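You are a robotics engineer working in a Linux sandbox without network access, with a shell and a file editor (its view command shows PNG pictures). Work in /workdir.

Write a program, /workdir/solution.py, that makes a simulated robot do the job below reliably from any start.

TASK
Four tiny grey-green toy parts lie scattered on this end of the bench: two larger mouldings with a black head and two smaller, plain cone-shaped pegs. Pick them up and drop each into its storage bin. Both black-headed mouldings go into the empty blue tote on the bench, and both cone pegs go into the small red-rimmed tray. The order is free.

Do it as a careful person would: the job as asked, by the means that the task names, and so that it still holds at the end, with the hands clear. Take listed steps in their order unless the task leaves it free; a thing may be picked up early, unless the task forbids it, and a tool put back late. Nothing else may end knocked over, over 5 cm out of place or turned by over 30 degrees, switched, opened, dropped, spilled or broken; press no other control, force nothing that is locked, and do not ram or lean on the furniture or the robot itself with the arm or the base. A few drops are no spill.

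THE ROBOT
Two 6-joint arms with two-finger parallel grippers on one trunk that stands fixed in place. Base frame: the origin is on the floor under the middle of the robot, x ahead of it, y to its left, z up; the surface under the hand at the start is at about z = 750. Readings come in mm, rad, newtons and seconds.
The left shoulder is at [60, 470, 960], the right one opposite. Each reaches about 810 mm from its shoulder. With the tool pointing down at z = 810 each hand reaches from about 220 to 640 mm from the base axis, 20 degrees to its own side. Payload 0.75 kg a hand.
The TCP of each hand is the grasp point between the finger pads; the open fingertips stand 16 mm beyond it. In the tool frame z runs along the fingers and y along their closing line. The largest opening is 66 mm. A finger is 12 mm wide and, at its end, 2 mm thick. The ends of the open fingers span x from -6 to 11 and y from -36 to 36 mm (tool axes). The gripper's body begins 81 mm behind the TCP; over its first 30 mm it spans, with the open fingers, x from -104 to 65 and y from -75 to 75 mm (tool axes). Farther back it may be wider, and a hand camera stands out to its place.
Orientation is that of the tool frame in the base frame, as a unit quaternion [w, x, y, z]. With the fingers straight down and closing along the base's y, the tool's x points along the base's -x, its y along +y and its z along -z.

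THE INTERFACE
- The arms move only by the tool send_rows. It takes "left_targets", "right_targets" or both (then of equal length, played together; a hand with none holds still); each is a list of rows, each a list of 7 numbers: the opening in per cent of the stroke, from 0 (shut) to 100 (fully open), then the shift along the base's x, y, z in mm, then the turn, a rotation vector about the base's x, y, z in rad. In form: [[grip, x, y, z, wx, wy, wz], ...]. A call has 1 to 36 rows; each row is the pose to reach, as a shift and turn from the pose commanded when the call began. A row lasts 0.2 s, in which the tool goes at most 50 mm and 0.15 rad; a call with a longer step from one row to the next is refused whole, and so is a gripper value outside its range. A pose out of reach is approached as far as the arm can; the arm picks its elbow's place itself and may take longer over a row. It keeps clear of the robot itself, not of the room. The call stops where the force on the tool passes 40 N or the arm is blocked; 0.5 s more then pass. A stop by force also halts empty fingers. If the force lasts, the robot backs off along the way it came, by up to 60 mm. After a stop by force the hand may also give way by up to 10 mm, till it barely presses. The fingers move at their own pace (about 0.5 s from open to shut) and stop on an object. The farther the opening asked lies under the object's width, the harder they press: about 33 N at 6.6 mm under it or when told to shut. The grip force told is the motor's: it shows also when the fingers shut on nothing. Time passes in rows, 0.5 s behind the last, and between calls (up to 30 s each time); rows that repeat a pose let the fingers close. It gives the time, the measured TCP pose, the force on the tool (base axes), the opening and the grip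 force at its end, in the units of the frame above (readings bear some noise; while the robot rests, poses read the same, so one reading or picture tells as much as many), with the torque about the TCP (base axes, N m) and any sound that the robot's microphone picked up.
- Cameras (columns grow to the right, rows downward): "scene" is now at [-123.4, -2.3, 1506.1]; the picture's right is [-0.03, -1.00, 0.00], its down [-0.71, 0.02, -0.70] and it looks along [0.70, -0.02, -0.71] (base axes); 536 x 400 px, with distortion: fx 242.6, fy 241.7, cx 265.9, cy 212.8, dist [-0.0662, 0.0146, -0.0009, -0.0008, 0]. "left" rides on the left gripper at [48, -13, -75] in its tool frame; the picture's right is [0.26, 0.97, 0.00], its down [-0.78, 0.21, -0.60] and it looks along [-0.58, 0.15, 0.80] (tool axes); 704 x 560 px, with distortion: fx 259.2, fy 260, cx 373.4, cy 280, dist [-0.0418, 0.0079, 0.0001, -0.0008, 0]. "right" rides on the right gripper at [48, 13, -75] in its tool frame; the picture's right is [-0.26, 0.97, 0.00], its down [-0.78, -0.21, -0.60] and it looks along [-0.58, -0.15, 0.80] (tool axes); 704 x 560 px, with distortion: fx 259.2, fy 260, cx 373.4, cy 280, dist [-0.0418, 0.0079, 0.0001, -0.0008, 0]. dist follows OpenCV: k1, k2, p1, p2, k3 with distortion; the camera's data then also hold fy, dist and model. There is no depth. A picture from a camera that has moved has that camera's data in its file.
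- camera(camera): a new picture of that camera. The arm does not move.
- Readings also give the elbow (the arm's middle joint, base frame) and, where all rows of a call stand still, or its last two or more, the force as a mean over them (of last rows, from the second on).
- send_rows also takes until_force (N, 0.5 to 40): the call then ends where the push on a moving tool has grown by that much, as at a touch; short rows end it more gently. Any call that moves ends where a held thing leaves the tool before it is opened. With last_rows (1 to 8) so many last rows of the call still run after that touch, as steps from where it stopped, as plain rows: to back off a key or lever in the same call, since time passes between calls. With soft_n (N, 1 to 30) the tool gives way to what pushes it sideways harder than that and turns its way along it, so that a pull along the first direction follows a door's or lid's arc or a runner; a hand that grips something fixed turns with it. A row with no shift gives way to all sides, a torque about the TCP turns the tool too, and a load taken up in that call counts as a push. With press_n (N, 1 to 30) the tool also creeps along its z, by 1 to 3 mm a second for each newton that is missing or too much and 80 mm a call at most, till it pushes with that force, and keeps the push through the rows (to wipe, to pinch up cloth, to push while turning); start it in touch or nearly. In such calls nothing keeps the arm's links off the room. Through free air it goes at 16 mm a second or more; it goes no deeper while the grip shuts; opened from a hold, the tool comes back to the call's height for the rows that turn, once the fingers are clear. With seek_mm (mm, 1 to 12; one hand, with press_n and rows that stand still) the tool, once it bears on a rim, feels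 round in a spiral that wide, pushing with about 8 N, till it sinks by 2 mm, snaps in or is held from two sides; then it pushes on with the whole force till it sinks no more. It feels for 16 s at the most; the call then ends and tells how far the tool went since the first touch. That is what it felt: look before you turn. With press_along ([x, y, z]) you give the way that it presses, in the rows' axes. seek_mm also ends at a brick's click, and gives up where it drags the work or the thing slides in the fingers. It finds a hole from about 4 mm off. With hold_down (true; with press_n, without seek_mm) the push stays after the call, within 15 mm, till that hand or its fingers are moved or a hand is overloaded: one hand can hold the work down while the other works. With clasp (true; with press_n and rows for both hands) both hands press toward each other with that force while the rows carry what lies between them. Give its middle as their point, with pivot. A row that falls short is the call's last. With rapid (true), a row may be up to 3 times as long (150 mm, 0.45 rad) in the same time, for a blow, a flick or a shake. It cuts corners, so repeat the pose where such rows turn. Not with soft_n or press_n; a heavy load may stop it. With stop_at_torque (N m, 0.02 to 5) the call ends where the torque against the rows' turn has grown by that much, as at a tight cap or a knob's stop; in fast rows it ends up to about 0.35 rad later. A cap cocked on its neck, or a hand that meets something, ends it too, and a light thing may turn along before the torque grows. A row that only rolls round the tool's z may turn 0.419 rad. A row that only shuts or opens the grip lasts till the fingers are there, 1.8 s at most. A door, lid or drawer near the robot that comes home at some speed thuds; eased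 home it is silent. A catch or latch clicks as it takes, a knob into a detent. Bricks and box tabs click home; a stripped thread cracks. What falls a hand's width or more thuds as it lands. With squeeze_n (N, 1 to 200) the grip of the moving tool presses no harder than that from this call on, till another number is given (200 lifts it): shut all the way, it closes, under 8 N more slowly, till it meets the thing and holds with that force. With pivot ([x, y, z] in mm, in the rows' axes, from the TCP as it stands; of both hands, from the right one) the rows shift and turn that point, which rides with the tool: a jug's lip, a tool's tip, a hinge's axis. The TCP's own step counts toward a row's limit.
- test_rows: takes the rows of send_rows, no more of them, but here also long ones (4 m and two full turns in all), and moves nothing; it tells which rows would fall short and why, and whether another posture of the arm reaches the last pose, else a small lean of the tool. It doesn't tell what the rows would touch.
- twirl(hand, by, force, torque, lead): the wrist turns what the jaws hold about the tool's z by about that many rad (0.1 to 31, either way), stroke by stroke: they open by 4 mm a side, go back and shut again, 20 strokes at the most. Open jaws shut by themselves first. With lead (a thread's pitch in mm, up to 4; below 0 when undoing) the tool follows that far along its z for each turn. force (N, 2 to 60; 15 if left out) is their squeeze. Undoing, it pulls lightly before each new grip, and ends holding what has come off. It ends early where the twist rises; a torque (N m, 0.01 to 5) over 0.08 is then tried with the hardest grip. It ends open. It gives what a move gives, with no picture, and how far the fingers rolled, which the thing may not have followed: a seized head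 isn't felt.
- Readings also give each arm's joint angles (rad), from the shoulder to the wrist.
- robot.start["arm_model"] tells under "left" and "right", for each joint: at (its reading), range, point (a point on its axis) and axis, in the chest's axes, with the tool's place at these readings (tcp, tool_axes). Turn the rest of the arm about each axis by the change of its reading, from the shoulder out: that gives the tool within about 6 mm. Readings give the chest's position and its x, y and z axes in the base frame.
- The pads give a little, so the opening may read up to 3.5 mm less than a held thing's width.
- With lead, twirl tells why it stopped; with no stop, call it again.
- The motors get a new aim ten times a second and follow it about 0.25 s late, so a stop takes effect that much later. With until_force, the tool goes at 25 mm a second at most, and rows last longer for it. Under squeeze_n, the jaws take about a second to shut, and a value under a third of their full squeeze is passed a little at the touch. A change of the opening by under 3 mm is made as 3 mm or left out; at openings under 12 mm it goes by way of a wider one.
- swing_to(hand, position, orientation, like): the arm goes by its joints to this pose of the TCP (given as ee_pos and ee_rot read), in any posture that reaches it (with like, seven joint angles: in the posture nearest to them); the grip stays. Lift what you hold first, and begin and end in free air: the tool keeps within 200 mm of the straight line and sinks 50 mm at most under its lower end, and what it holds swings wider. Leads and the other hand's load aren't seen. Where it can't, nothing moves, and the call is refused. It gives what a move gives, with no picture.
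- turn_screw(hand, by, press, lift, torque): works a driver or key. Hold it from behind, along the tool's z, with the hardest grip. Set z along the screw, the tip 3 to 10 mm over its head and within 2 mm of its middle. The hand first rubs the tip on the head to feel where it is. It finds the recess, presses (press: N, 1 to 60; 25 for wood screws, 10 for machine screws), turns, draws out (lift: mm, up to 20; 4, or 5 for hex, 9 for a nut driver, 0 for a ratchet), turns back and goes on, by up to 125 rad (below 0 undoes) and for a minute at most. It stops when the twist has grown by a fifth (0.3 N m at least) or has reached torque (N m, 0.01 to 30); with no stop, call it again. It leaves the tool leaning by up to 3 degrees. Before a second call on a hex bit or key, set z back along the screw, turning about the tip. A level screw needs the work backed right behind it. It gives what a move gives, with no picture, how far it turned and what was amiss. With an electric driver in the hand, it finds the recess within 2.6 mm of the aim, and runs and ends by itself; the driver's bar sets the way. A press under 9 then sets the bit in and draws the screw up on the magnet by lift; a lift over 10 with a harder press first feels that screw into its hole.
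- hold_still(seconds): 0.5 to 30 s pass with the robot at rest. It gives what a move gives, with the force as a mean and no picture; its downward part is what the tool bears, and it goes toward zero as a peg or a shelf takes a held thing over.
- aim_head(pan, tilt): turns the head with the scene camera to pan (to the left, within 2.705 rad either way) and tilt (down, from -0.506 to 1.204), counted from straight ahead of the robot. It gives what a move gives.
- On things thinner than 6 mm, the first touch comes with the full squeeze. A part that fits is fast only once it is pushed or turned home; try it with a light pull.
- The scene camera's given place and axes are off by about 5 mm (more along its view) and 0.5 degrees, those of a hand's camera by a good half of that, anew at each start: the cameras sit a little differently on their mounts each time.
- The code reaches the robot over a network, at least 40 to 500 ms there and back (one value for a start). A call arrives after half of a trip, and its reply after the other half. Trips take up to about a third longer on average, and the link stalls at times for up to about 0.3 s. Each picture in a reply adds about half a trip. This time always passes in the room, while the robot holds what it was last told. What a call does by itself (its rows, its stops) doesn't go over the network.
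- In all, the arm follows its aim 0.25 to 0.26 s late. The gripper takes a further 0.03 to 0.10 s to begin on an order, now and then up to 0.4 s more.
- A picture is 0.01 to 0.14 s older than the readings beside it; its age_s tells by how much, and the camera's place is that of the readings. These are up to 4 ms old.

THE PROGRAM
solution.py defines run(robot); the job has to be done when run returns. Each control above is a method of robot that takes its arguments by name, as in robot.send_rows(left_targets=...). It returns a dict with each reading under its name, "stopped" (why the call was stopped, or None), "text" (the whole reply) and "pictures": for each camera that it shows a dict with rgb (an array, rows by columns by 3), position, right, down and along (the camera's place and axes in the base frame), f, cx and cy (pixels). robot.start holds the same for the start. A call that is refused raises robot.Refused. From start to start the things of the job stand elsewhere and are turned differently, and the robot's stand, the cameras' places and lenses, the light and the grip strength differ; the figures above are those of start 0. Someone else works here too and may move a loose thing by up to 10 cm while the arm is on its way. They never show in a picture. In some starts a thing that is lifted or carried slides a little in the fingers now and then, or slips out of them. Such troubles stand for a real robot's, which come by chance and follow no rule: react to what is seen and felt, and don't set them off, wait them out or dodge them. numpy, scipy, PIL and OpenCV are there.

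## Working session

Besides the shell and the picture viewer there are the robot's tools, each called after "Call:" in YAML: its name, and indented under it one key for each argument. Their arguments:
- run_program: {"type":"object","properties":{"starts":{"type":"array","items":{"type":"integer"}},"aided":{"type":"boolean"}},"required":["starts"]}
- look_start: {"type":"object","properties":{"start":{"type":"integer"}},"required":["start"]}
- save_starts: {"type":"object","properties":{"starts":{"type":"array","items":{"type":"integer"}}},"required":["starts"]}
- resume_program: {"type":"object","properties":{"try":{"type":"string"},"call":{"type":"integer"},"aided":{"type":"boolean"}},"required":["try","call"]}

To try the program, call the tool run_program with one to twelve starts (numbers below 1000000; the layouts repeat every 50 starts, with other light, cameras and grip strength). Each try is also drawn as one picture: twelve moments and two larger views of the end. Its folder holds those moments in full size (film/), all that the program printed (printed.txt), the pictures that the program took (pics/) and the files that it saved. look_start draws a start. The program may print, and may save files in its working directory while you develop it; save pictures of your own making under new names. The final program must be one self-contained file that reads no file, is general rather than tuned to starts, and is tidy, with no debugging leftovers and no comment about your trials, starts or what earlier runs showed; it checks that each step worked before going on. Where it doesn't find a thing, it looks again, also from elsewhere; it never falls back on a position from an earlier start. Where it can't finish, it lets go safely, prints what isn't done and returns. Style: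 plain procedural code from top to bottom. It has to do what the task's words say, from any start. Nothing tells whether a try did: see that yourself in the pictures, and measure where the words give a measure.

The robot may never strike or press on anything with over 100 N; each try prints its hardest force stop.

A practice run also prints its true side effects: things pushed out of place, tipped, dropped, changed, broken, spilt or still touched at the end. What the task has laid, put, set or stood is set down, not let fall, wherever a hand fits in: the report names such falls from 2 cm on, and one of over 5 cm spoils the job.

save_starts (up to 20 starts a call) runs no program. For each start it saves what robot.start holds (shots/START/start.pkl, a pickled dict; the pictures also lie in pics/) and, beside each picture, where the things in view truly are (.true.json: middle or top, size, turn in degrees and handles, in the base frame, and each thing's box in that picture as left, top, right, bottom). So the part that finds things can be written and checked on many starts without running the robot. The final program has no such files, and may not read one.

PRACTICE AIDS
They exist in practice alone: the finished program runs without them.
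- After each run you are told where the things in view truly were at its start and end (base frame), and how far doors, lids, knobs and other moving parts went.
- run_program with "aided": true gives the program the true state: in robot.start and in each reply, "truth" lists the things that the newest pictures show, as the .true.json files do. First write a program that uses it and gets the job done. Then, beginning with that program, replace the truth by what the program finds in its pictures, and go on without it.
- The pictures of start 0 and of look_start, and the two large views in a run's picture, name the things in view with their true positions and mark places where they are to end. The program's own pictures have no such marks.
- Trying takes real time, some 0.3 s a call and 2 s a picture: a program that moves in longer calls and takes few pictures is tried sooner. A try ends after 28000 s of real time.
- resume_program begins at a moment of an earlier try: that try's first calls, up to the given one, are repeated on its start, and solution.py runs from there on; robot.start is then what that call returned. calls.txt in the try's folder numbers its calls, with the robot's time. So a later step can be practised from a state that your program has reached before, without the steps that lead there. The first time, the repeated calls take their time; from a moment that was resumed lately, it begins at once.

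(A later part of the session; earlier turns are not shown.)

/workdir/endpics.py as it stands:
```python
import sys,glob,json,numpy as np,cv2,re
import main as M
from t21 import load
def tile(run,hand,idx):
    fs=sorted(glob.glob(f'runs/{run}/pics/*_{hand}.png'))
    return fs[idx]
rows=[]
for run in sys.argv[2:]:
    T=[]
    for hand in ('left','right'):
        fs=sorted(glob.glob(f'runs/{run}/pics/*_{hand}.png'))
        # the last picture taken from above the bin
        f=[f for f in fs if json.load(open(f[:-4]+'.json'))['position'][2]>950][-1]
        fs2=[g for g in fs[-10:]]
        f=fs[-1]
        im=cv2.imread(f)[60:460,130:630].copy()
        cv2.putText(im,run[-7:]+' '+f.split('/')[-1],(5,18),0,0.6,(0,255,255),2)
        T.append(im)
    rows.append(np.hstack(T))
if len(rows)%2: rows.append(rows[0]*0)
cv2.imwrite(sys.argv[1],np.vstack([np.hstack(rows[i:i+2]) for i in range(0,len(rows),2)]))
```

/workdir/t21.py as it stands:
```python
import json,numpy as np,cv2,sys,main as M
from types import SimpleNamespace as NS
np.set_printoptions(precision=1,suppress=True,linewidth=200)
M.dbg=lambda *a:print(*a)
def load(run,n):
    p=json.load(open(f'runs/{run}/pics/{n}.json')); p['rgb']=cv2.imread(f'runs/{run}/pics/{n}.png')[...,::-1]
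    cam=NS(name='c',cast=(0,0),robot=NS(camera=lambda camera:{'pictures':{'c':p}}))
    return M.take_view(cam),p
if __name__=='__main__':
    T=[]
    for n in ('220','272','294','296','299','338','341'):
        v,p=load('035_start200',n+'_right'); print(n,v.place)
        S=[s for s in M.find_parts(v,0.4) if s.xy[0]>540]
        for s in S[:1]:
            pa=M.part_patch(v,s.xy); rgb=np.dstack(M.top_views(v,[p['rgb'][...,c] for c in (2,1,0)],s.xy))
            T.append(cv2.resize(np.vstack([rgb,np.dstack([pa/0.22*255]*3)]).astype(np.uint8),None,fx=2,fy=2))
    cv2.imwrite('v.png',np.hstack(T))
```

Call:
run_program:
  starts: [503,508,511,515,522,528,532,537,541,546]

```text
start 503: the program ran to its end; ended at 522 s after 376 calls; force stops 0; side effects: none; picture: runs/044_start503/film.png
truly, at the start (base frame, mm): black-headed moulding middle [286.0, 5.0, 757.0], turned -150.0 degrees; empty blue tote middle [526.0, -79.0, 786.0], turned -90.0 degrees; black-headed moulding middle [302.0, -62.0, 757.0], turned 174.0 degrees; cone peg middle [323.0, 180.0, 755.0], turned -90.0 degrees; small red tray middle [501.0, 212.0, 763.0], turned -90.0 degrees; cone peg middle [308.0, 254.0, 755.0], turned -20.0 degrees; red stop button of the right fume booth middle [458.0, 548.0, 985.0], slid to -0.0 (shut 0.0, open 4.0); green start button of the right fume booth middle [458.0, 554.0, 898.0], slid to -0.0 (shut 0.0, open 4.0); fan speed knob of the right fume booth middle [455.0, 548.0, 820.0], turned to 0.0 degrees (shut 0.0, open 120.0)
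truly, at the end (base frame, mm): black-headed moulding middle [580.0, -92.0, 758.0], turned -176.0 degrees; empty blue tote middle [526.0, -79.0, 786.0], turned -90.0 degrees; cone peg middle [492.0, 165.0, 758.0], turned 169.0 degrees; small red tray middle [501.0, 212.0, 763.0], turned -90.0 degrees; cone peg middle [498.0, 212.0, 758.0], turned -19.0 degrees; steel paint mask with 4 windows middle [425.0, 710.0, 759.0], turned -90.0 degrees
truly, parts that move: red stop button of the right fume booth slides from 0 (shut) to 4 (open) mm: -0 at the start, -0 to -0 on the way, -0 at the end; green start button of the right fume booth slides from 0 (shut) to 4 (open) mm: -0 at the start, -0 to -0 on the way, -0 at the end; fan speed knob of the right fume booth turns from 0 (shut) to 120 (open) degrees: 0 at the start, 0 to 0 on the way, 0 at the end
Putting a peg away: stopped in row 4 (left hand): the held thing left the tool; the commanded pose is now the measured one
Putting a peg away: stopped in row 4 (left hand): the held thing left the tool; the commanded pose is now the measured one
Done: 2 of 2 mouldings seen in the tote.
Done: 2 of 2 pegs seen in the tray.

start 508: the program ran to its end; ended at 452 s after 258 calls; force stops 0; side effects: none; picture: runs/044_start508/film.png
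truly, at the start (base frame, mm): black-headed moulding middle [274.0, -127.0, 757.0], turned -58.0 degrees; empty blue tote middle [526.0, -79.0, 786.0], turned -90.0 degrees; black-headed moulding middle [355.0, -8.0, 757.0], turned -179.0 degrees; cone peg middle [323.0, 180.0, 755.0], turned -90.0 degrees; small red tray middle [501.0, 212.0, 763.0], turned -90.0 degrees; cone peg middle [308.0, 254.0, 755.0], turned -20.0 degrees; red stop button of the right fume booth middle [458.0, 548.0, 985.0], slid to -0.0 (shut 0.0, open 4.0); green start button of the right fume booth middle [458.0, 554.0, 898.0], slid to -0.0 (shut 0.0, open 4.0); fan speed knob of the right fume booth middle [455.0, 548.0, 820.0], turned to 0.0 degrees (shut 0.0, open 120.0)
truly, at the end (base frame, mm): black-headed moulding middle [574.0, -93.0, 758.0], turned 1.0 degrees; empty blue tote middle [526.0, -79.0, 786.0], turned -90.0 degrees; cone peg middle [493.0, 259.0, 758.0], turned 7.0 degrees; small red tray middle [501.0, 212.0, 763.0], turned -90.0 degrees; cone peg middle [500.0, 208.0, 758.0], turned -17.0 degrees; fan speed knob of the right fume booth middle [455.0, 548.0, 820.0], turned to 0.0 degrees (shut 0.0, open 120.0); steel paint mask with 4 windows middle [425.0, 710.0, 759.0], turned -90.0 degrees
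truly, parts that move: red stop button of the right fume booth slides from 0 (shut) to 4 (open) mm: -0 at the start, -0 to -0 on the way, -0 at the end; green start button of the right fume booth slides from 0 (shut) to 4 (open) mm: -0 at the start, -0 to -0 on the way, -0 at the end; fan speed knob of the right fume booth turns from 0 (shut) to 120 (open) degrees: 0 at the start, 0 to 0 on the way, 0 at the end
Done: 2 of 2 mouldings seen in the tote.
Done: 2 of 2 pegs seen in the tray.

start 511: the program ran to its end; ended at 452 s after 312 calls; force stops 0; side effects: none; picture: runs/044_start511/film.png
truly, at the start (base frame, mm): black-headed moulding middle [403.0, 98.0, 757.0], turned -7.0 degrees; empty blue tote middle [526.0, -79.0, 786.0], turned -90.0 degrees; black-headed moulding middle [310.0, -60.0, 757.0], turned -88.0 degrees; cone peg middle [323.0, 180.0, 755.0], turned -90.0 degrees; small red tray middle [501.0, 213.0, 763.0], turned -90.0 degrees; cone peg middle [308.0, 254.0, 755.0], turned -20.0 degrees; red stop button of the right fume booth middle [458.0, 548.0, 985.0], slid to -0.0 (shut 0.0, open 4.0); green start button of the right fume booth middle [458.0, 554.0, 898.0], slid to -0.0 (shut 0.0, open 4.0); fan speed knob of the right fume booth middle [455.0, 548.0, 820.0], turned to 0.0 degrees (shut 0.0, open 120.0)
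truly, at the end (base frame, mm): empty blue tote middle [526.0, -79.0, 786.0], turned -90.0 degrees; black-headed moulding middle [588.0, -81.0, 761.0], turned -145.0 degrees; cone peg middle [491.0, 178.0, 758.0], turned -12.0 degrees; small red tray middle [501.0, 213.0, 763.0], turned -90.0 degrees; cone peg middle [512.0, 229.0, 757.0], turned 23.0 degrees; fan speed knob of the right fume booth middle [455.0, 548.0, 820.0], turned to 0.0 degrees (shut 0.0, open 120.0)
truly, parts that move: red stop button of the right fume booth slides from 0 (shut) to 4 (open) mm: -0 at the start, -0 to -0 on the way, -0 at the end; green start button of the right fume booth slides from 0 (shut) to 4 (open) mm: -0 at the start, -0 to -0 on the way, -0 at the end; fan speed knob of the right fume booth turns from 0 (shut) to 120 (open) degrees: 0 at the start, 0 to 0 on the way, 0 at the end
Done: 2 of 2 mouldings seen in the tote.
Done: 2 of 2 pegs seen in the tray.

start 515: the program ran to its end; ended at 376 s after 268 calls; force stops 0; side effects: none; picture: runs/044_start515/film.png
truly, at the start (base frame, mm): black-headed moulding middle [295.0, -55.0, 757.0], turned 23.0 degrees; empty blue tote middle [526.0, -79.0, 786.0], turned -90.0 degrees; black-headed moulding middle [361.0, -1.0, 757.0], turned -85.0 degrees; cone peg middle [323.0, 180.0, 755.0], turned -90.0 degrees; small red tray middle [501.0, 212.0, 763.0], turned -90.0 degrees; cone peg middle [308.0, 254.0, 755.0], turned -20.0 degrees; red stop button of the right fume booth middle [458.0, 548.0, 985.0], slid to -0.0 (shut 0.0, open 4.0); green start button of the right fume booth middle [458.0, 554.0, 898.0], slid to -0.0 (shut 0.0, open 4.0)
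truly, at the end (base frame, mm): black-headed moulding middle [570.0, -90.0, 758.0], turned 2.0 degrees; empty blue tote middle [526.0, -79.0, 786.0], turned -90.0 degrees; cone peg middle [493.0, 175.0, 758.0], turned 5.0 degrees; small red tray middle [501.0, 212.0, 763.0], turned -90.0 degrees; cone peg middle [498.0, 232.0, 758.0], turned -15.0 degrees; steel paint mask with 4 windows middle [425.0, 710.0, 759.0], turned -90.0 degrees
truly, parts that move: red stop button of the right fume booth slides from 0 (shut) to 4 (open) mm: -0 at the start, -0 to -0 on the way, -0 at the end; green start button of the right fume booth slides from 0 (shut) to 4 (open) mm: -0 at the start, -0 to -0 on the way, -0 at the end; fan speed knob of the right fume booth turns from 0 (shut) to 120 (open) degrees: 0 at the start, 0 to 0 on the way, 0 at the end
Done: 2 of 2 mouldings seen in the tote.
Done: 2 of 2 pegs seen in the tray.

start 522: the program ran to its end; ended at 383 s after 257 calls; force stops 0; side effects: none; picture: runs/044_start522/film.png
truly, at the start (base frame, mm): black-headed moulding middle [343.0, 135.0, 757.0], turned -127.0 degrees; empty blue tote middle [476.0, -29.0, 786.0], turned -90.0 degrees; black-headed moulding middle [335.0, 14.0, 757.0], turned -174.0 degrees; cone peg middle [273.0, 230.0, 755.0], turned -90.0 degrees; small red tray middle [451.0, 262.0, 763.0], turned -90.0 degrees; cone peg middle [258.0, 304.0, 755.0], turned -20.0 degrees; red stop button of the right fume booth middle [408.0, 598.0, 985.0], slid to -0.0 (shut 0.0, open 4.0); green start button of the right fume booth middle [408.0, 604.0, 898.0], slid to -0.0 (shut 0.0, open 4.0); fan speed knob of the right fume booth middle [405.0, 598.0,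 820.0], turned to 0.0 degrees (shut 0.0, open 120.0)
truly, at the end (base frame, mm): black-headed moulding middle [447.0, 44.0, 760.0], turned -178.0 degrees; empty blue tote middle [476.0, -29.0, 786.0], turned -90.0 degrees; cone peg middle [457.0, 304.0, 757.0], turned -12.0 degrees; small red tray middle [451.0, 262.0, 763.0], turned -90.0 degrees; cone peg middle [462.0, 240.0, 757.0], turned 32.0 degrees; red stop button of the right fume booth middle [408.0, 598.0, 985.0], slid to -0.0 (shut 0.0, open 4.0); green start button of the right fume booth middle [408.0, 604.0, 898.0], slid to -0.0 (shut 0.0, open 4.0); fan speed knob of the right fume booth middle [405.0, 598.0, 820.0], turned to 0.0 degrees (shut 0.0, open 120.0)
truly, parts that move: red stop button of the right fume booth slides from 0 (shut) to 4 (open) mm: -0 at the start, -0 to -0 on the way, -0 at the end; green start button of the right fume booth slides from 0 (shut) to 4 (open) mm: -0 at the start, -0 to -0 on the way, -0 at the end; fan speed knob of the right fume booth turns from 0 (shut) to 120 (open) degrees: 0 at the start, 0 to 0 on the way, 0 at the end
Done: 2 of 2 mouldings seen in the tote.
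Done: 2 of 2 pegs seen in the tray.

start 528: the program ran to its end; ended at 410 s after 283 calls; force stops 0; side effects: none; picture: runs/044_start528/film.png
truly, at the start (base frame, mm): black-headed moulding middle [400.0, 2.0, 757.0], turned -24.0 degrees; empty blue tote middle [576.0, -129.0, 786.0], turned -90.0 degrees; black-headed moulding middle [343.0, -171.0, 757.0], turned 9.0 degrees; cone peg middle [373.0, 130.0, 755.0], turned -90.0 degrees; small red tray middle [551.0, 163.0, 763.0], turned -90.0 degrees; cone peg middle [358.0, 204.0, 755.0], turned -20.0 degrees; red stop button of the right fume booth middle [508.0, 498.0, 985.0], slid to -0.0 (shut 0.0, open 4.0); green start button of the right fume booth middle [508.0, 504.0, 898.0], slid to -0.0 (shut 0.0, open 4.0)
truly, at the end (base frame, mm): black-headed moulding middle [617.0, -173.0, 759.0], turned -98.0 degrees; empty blue tote middle [576.0, -129.0, 786.0], turned -90.0 degrees; cone peg middle [587.0, 142.0, 757.0], turned -80.0 degrees; small red tray middle [551.0, 163.0, 763.0], turned -90.0 degrees; cone peg middle [550.0, 177.0, 758.0], turned 3.0 degrees; fan speed knob of the right fume booth middle [505.0, 498.0, 820.0], turned to 0.0 degrees (shut 0.0, open 120.0); steel paint mask with 4 windows middle [475.0, 660.0, 759.0], turned -90.0 degrees
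truly, parts that move: red stop button of the right fume booth slides from 0 (shut) to 4 (open) mm: -0 at the start, -0 to -0 on the way, -0 at the end; green start button of the right fume booth slides from 0 (shut) to 4 (open) mm: -0 at the start, -0 to -0 on the way, -0 at the end; fan speed knob of the right fume booth turns from 0 (shut) to 120 (open) degrees: 0 at the start, 0 to 0 on the way, 0 at the end
Done: 2 of 2 mouldings seen in the tote.
Done: 2 of 2 pegs seen in the tray.

start 532: the program ran to its end; ended at 374 s after 255 calls; force stops 0; side effects: none; picture: runs/044_start532/film.png
truly, at the start (base frame, mm): black-headed moulding middle [286.0, 34.0, 757.0], turned 21.0 degrees; empty blue tote middle [526.0, -79.0, 786.0], turned -90.0 degrees; black-headed moulding middle [295.0, -61.0, 757.0], turned -91.0 degrees; cone peg middle [323.0, 180.0, 755.0], turned -90.0 degrees; small red tray middle [501.0, 212.0, 763.0], turned -90.0 degrees; cone peg middle [308.0, 254.0, 755.0], turned -20.0 degrees; red stop button of the right fume booth middle [458.0, 548.0, 985.0], slid to -0.0 (shut 0.0, open 4.0); green start button of the right fume booth middle [458.0, 554.0, 898.0], slid to -0.0 (shut 0.0, open 4.0); fan speed knob of the right fume booth middle [455.0, 548.0, 820.0], turned to 0.0 degrees (shut 0.0, open 120.0); steel paint mask with 4 windows middle [425.0, 710.0, 759.0], turned -90.0 degrees
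truly, at the end (base frame, mm): empty blue tote middle [526.0, -79.0, 786.0], turned -90.0 degrees; black-headed moulding middle [574.0, -92.0, 758.0], turned -179.0 degrees; cone peg middle [509.0, 206.0, 757.0], turned 13.0 degrees; small red tray middle [501.0, 212.0, 763.0], turned -90.0 degrees; cone peg middle [498.0, 233.0, 758.0], turned -15.0 degrees; fan speed knob of the right fume booth middle [455.0, 548.0, 820.0], turned to 0.0 degrees (shut 0.0, open 120.0); steel paint mask with 4 windows middle [425.0, 710.0, 759.0], turned -90.0 degrees
truly, parts that move: red stop button of the right fume booth slides from 0 (shut) to 4 (open) mm: -0 at the start, -0 to -0 on the way, -0 at the end; green start button of the right fume booth slides from 0 (shut) to 4 (open) mm: -0 at the start, -0 to -0 on the way, -0 at the end; fan speed knob of the right fume booth turns from 0 (shut) to 120 (open) degrees: 0 at the start, 0 to 0 on the way, 0 at the end
Done: 2 of 2 mouldings seen in the tote.
Done: 2 of 2 pegs seen in the tray.

start 537: the program ran to its end; ended at 421 s after 272 calls; force stops 0; side effects: none; picture: runs/044_start537/film.png
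truly, at the start (base frame, mm): black-headed moulding middle [429.0, -147.0, 757.0], turned 72.0 degrees; empty blue tote middle [576.0, -129.0, 786.0], turned -90.0 degrees; black-headed moulding middle [389.0, -106.0, 757.0], turned 165.0 degrees; cone peg middle [373.0, 130.0, 755.0], turned -90.0 degrees; small red tray middle [551.0, 163.0, 763.0], turned -90.0 degrees; cone peg middle [358.0, 204.0, 755.0], turned -20.0 degrees; green start button of the right fume booth middle [508.0, 504.0, 898.0], slid to -0.0 (shut 0.0, open 4.0); fan speed knob of the right fume booth middle [505.0, 498.0, 820.0], turned to 0.0 degrees (shut 0.0, open 120.0)
truly, at the end (base frame, mm): black-headed moulding middle [614.0, -164.0, 759.0], turned 87.0 degrees; empty blue tote middle [576.0, -129.0, 786.0], turned -90.0 degrees; black-headed moulding middle [632.0, -130.0, 758.0], turned -164.0 degrees; cone peg middle [566.0, 143.0, 757.0], turned -158.0 degrees; small red tray middle [551.0, 163.0, 763.0], turned -90.0 degrees; cone peg middle [557.0, 175.0, 757.0], turned 9.0 degrees; fan speed knob of the right fume booth middle [505.0, 498.0, 820.0], turned to 0.0 degrees (shut 0.0, open 120.0); steel paint mask with 4 windows middle [475.0, 660.0, 759.0], turned -90.0 degrees
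truly, parts that move: green start button of the right fume booth slides from 0 (shut) to 4 (open) mm: -0 at the start, -0 to -0 on the way, -0 at the end; fan speed knob of the right fume booth turns from 0 (shut) to 120 (open) degrees: 0 at the start, 0 to 0 on the way, 0 at the end; red stop button of the right fume booth slides from 0 (shut) to 4 (open) mm: -0 at the start, -0 to -0 on the way, -0 at the end
Done: 2 of 2 mouldings seen in the tote.
Done: 2 of 2 pegs seen in the tray.

start 541: the program ran to its end; ended at 364 s after 268 calls; force stops 0; side effects: none; picture: runs/044_start541/film.png
truly, at the start (base frame, mm): black-headed moulding middle [338.0, 67.0, 757.0], turned 35.0 degrees; empty blue tote middle [526.0, -79.0, 786.0], turned -90.0 degrees; black-headed moulding middle [345.0, -106.0, 757.0], turned -26.0 degrees; cone peg middle [323.0, 180.0, 755.0], turned -90.0 degrees; small red tray middle [501.0, 212.0, 763.0], turned -90.0 degrees; cone peg middle [308.0, 254.0, 755.0], turned -20.0 degrees; red stop button of the right fume booth middle [458.0, 548.0, 985.0], slid to -0.0 (shut 0.0, open 4.0); green start button of the right fume booth middle [458.0, 554.0, 898.0], slid to -0.0 (shut 0.0, open 4.0); fan speed knob of the right fume booth middle [455.0, 548.0, 820.0], turned to 0.0 degrees (shut 0.0, open 120.0)
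truly, at the end (base frame, mm): empty blue tote middle [526.0, -79.0, 786.0], turned -90.0 degrees; black-headed moulding middle [575.0, -89.0, 758.0], turned 8.0 degrees; cone peg middle [506.0, 182.0, 758.0], turned -8.0 degrees; small red tray middle [501.0, 212.0, 763.0], turned -90.0 degrees; cone peg middle [491.0, 215.0, 758.0], turned -101.0 degrees; fan speed knob of the right fume booth middle [455.0, 548.0, 820.0], turned to 0.0 degrees (shut 0.0, open 120.0); steel paint mask with 4 windows middle [425.0, 710.0, 759.0], turned -90.0 degrees
truly, parts that move: red stop button of the right fume booth slides from 0 (shut) to 4 (open) mm: -0 at the start, -0 to -0 on the way, -0 at the end; green start button of the right fume booth slides from 0 (shut) to 4 (open) mm: -0 at the start, -0 to -0 on the way, -0 at the end; fan speed knob of the right fume booth turns from 0 (shut) to 120 (open) degrees: 0 at the start, 0 to 0 on the way, 0 at the end
Done: 2 of 2 mouldings seen in the tote.
Done: 2 of 2 pegs seen in the tray.

start 546: the program ran to its end; ended at 357 s after 263 calls; force stops 0; side effects: none; picture: runs/044_start546/film.png
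truly, at the start (base frame, mm): black-headed moulding middle [293.0, -61.0, 757.0], turned -88.0 degrees; empty blue tote middle [526.0, -29.0, 786.0], turned -90.0 degrees; black-headed moulding middle [301.0, -20.0, 757.0], turned -64.0 degrees; cone peg middle [323.0, 230.0, 755.0], turned -90.0 degrees; small red tray middle [501.0, 262.0, 763.0], turned -90.0 degrees; cone peg middle [308.0, 304.0, 755.0], turned -20.0 degrees; red stop button of the right fume booth middle [458.0, 598.0, 985.0], slid to -0.0 (shut 0.0, open 4.0); green start button of the right fume booth middle [458.0, 604.0, 898.0], slid to -0.0 (shut 0.0, open 4.0)
truly, at the end (base frame, mm): black-headed moulding middle [535.0, -68.0, 759.0], turned 72.0 degrees; empty blue tote middle [526.0, -29.0, 786.0], turned -90.0 degrees; cone peg middle [501.0, 236.0, 758.0], turned -8.0 degrees; small red tray middle [501.0, 262.0, 763.0], turned -90.0 degrees; cone peg middle [499.0, 271.0, 758.0], turned -7.0 degrees; green start button of the right fume booth middle [458.0, 604.0, 898.0], slid to -0.0 (shut 0.0, open 4.0); fan speed knob of the right fume booth middle [455.0, 598.0, 820.0], turned to 0.0 degrees (shut 0.0, open 120.0)
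truly, parts that move: red stop button of the right fume booth slides from 0 (shut) to 4 (open) mm: -0 at the start, -0 to -0 on the way, -0 at the end; green start button of the right fume booth slides from 0 (shut) to 4 (open) mm: -0 at the start, -0 to -0 on the way, -0 at the end; fan speed knob of the right fume booth turns from 0 (shut) to 120 (open) degrees: 0 at the start, 0 to 0 on the way, 0 at the end
Done: 2 of 2 mouldings seen in the tote.
Done: 2 of 2 pegs seen in the tray.
```

```bash
cd /workdir; python3 endpics.py e1.png 044_start503 044_start508 044_start511 044_start515 044_start522 044_start528; python3 endpics.py e2.png 044_start532 044_start537 044_start541 044_start546; python3 endpics.py e3.png 042_start402 042_start406 042_start414 042_start416 042_start420 042_start427 042_start431 042_start436 042_start440 042_start447; python3 -c "
import cv2
im=cv2.imread('e3.png'); cv2.imwrite('e3.png',cv2.resize(im,None,fx=0.7,fy=0.7,interpolation=cv2.INTER_AREA))"; cmp solution.py runs/044_start503/solution.py && echo same; grep -n -i -E "dbg|open\(|truth|pickle" solution.py
```

```text
same
```

View /workdir/e1.png

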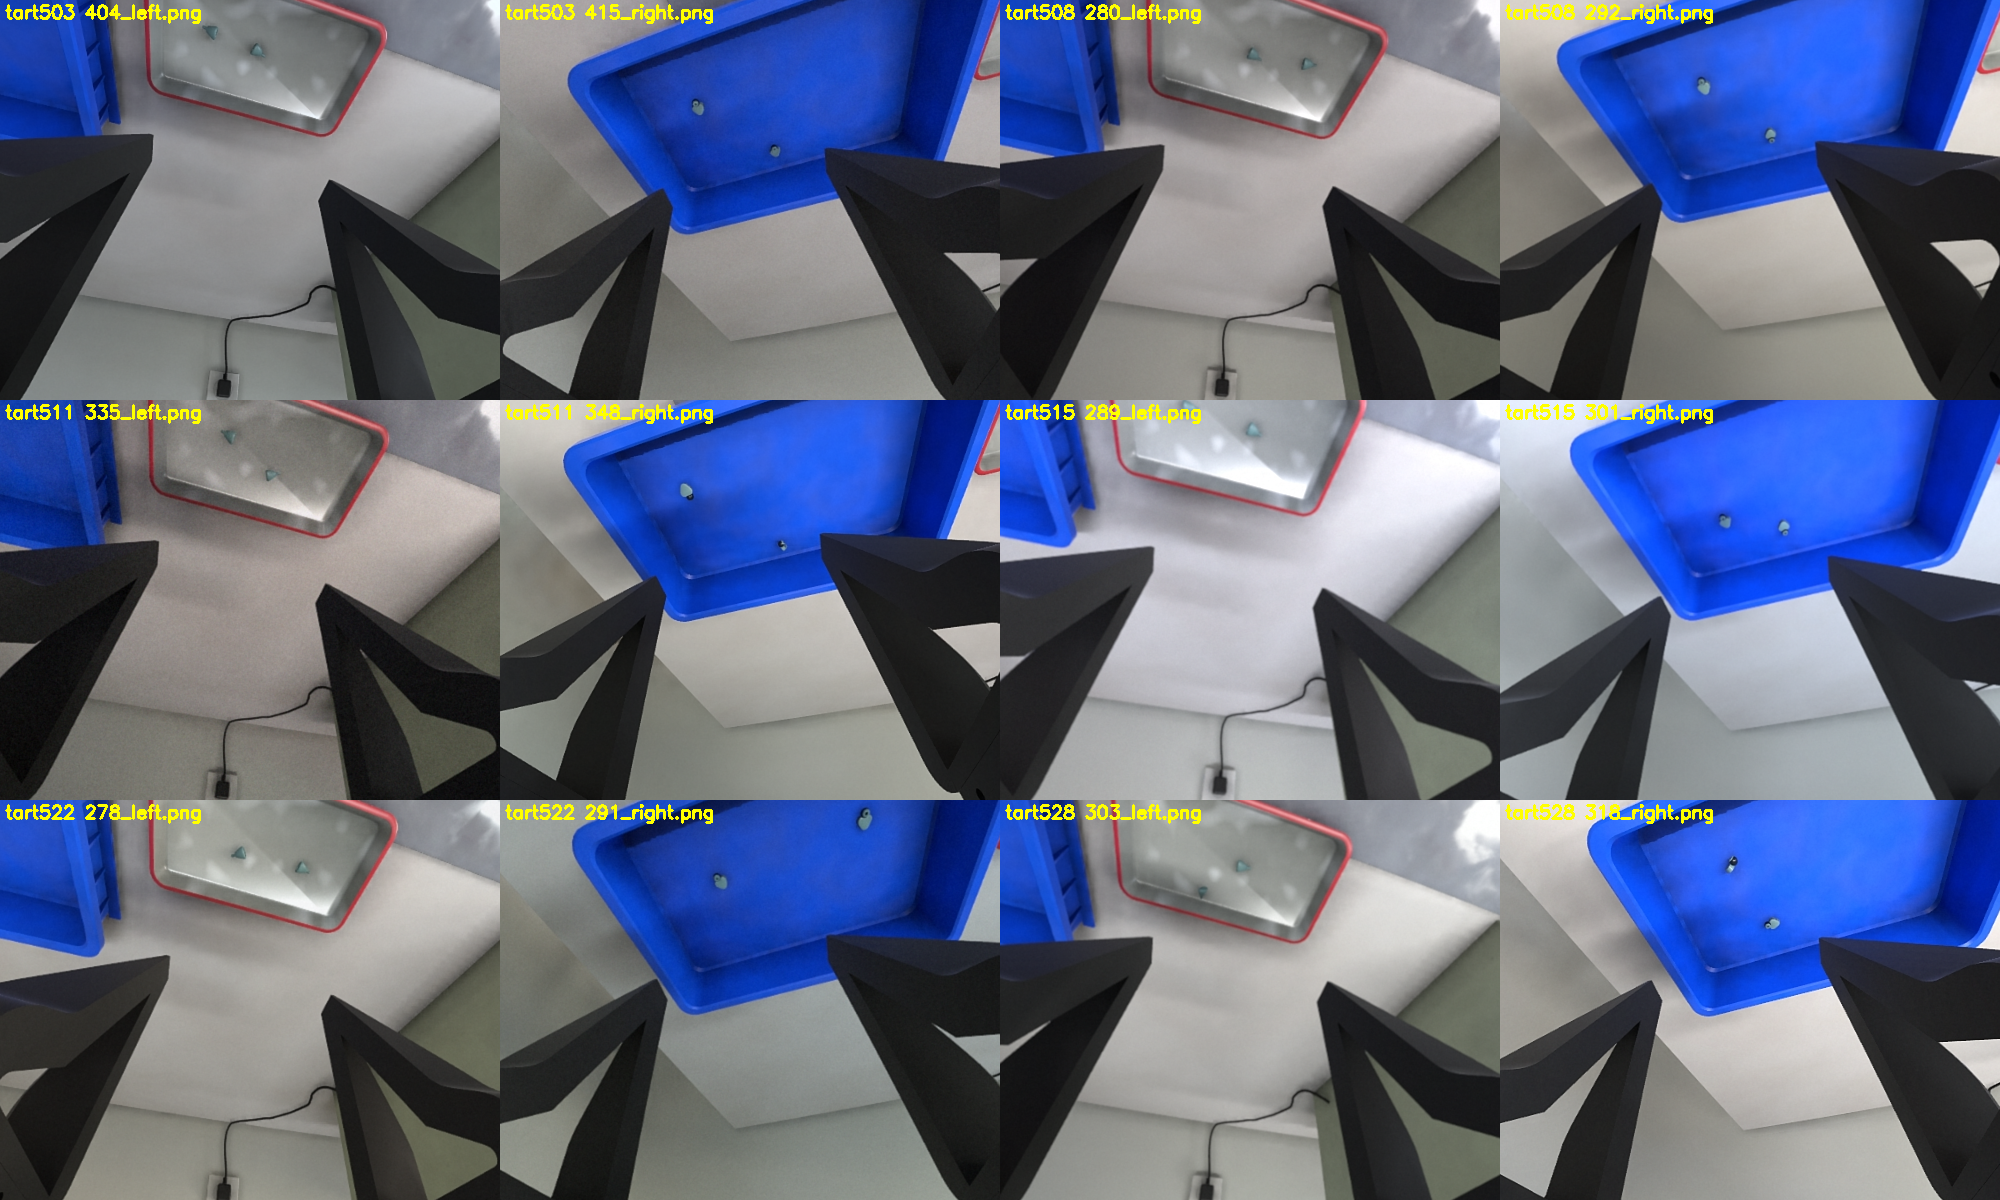

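View /workdir/e2.png

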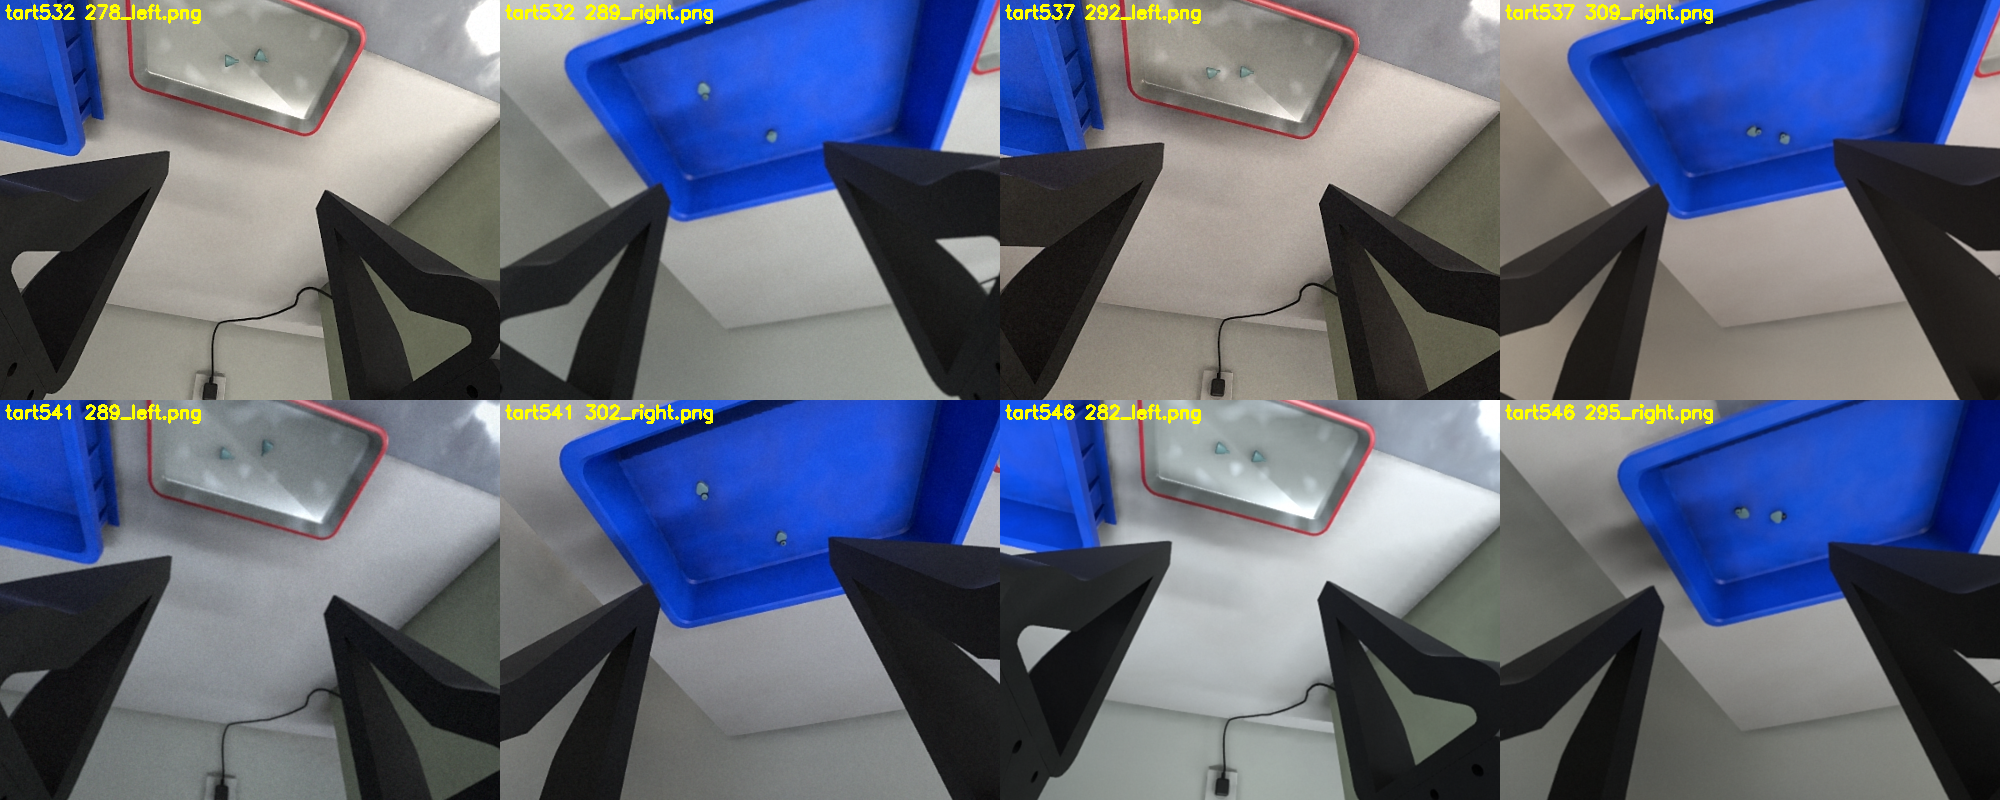

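View /workdir/e3.png

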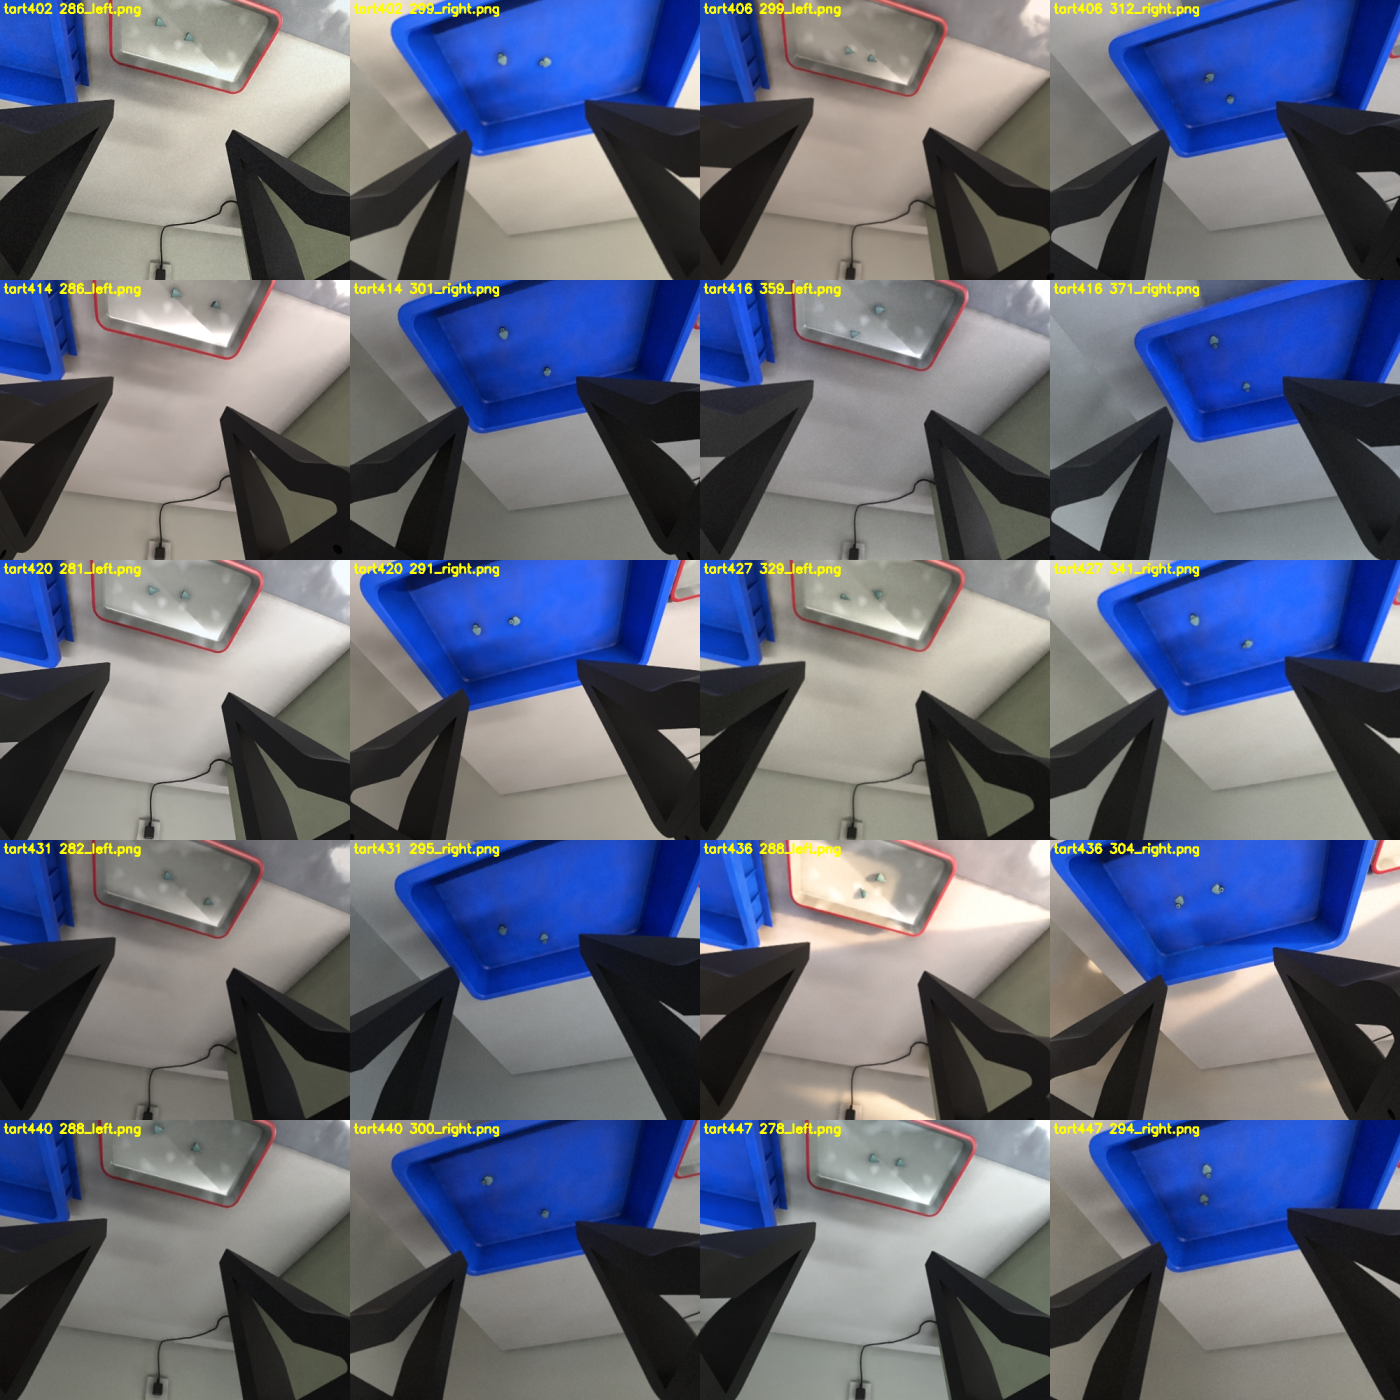

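```bash
cd /workdir && ls -l solution.py final_v24.py 2>&1; cmp solution.py final_v24.py && echo identical; python3 -c "import ast;ast.parse(open('solution.py').read());print('parses')"; grep -nE "open\(|imwrite|\.save\(|pickle|truth|np\.load" solution.py || echo "no file access / truth use"
```

```text
-rw-r--r-- 1 agent agent 48900 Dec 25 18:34 final_v24.py
-rw-r--r-- 1 agent agent 48900 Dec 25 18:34 solution.py
identical
parses
no file access / truth use
```

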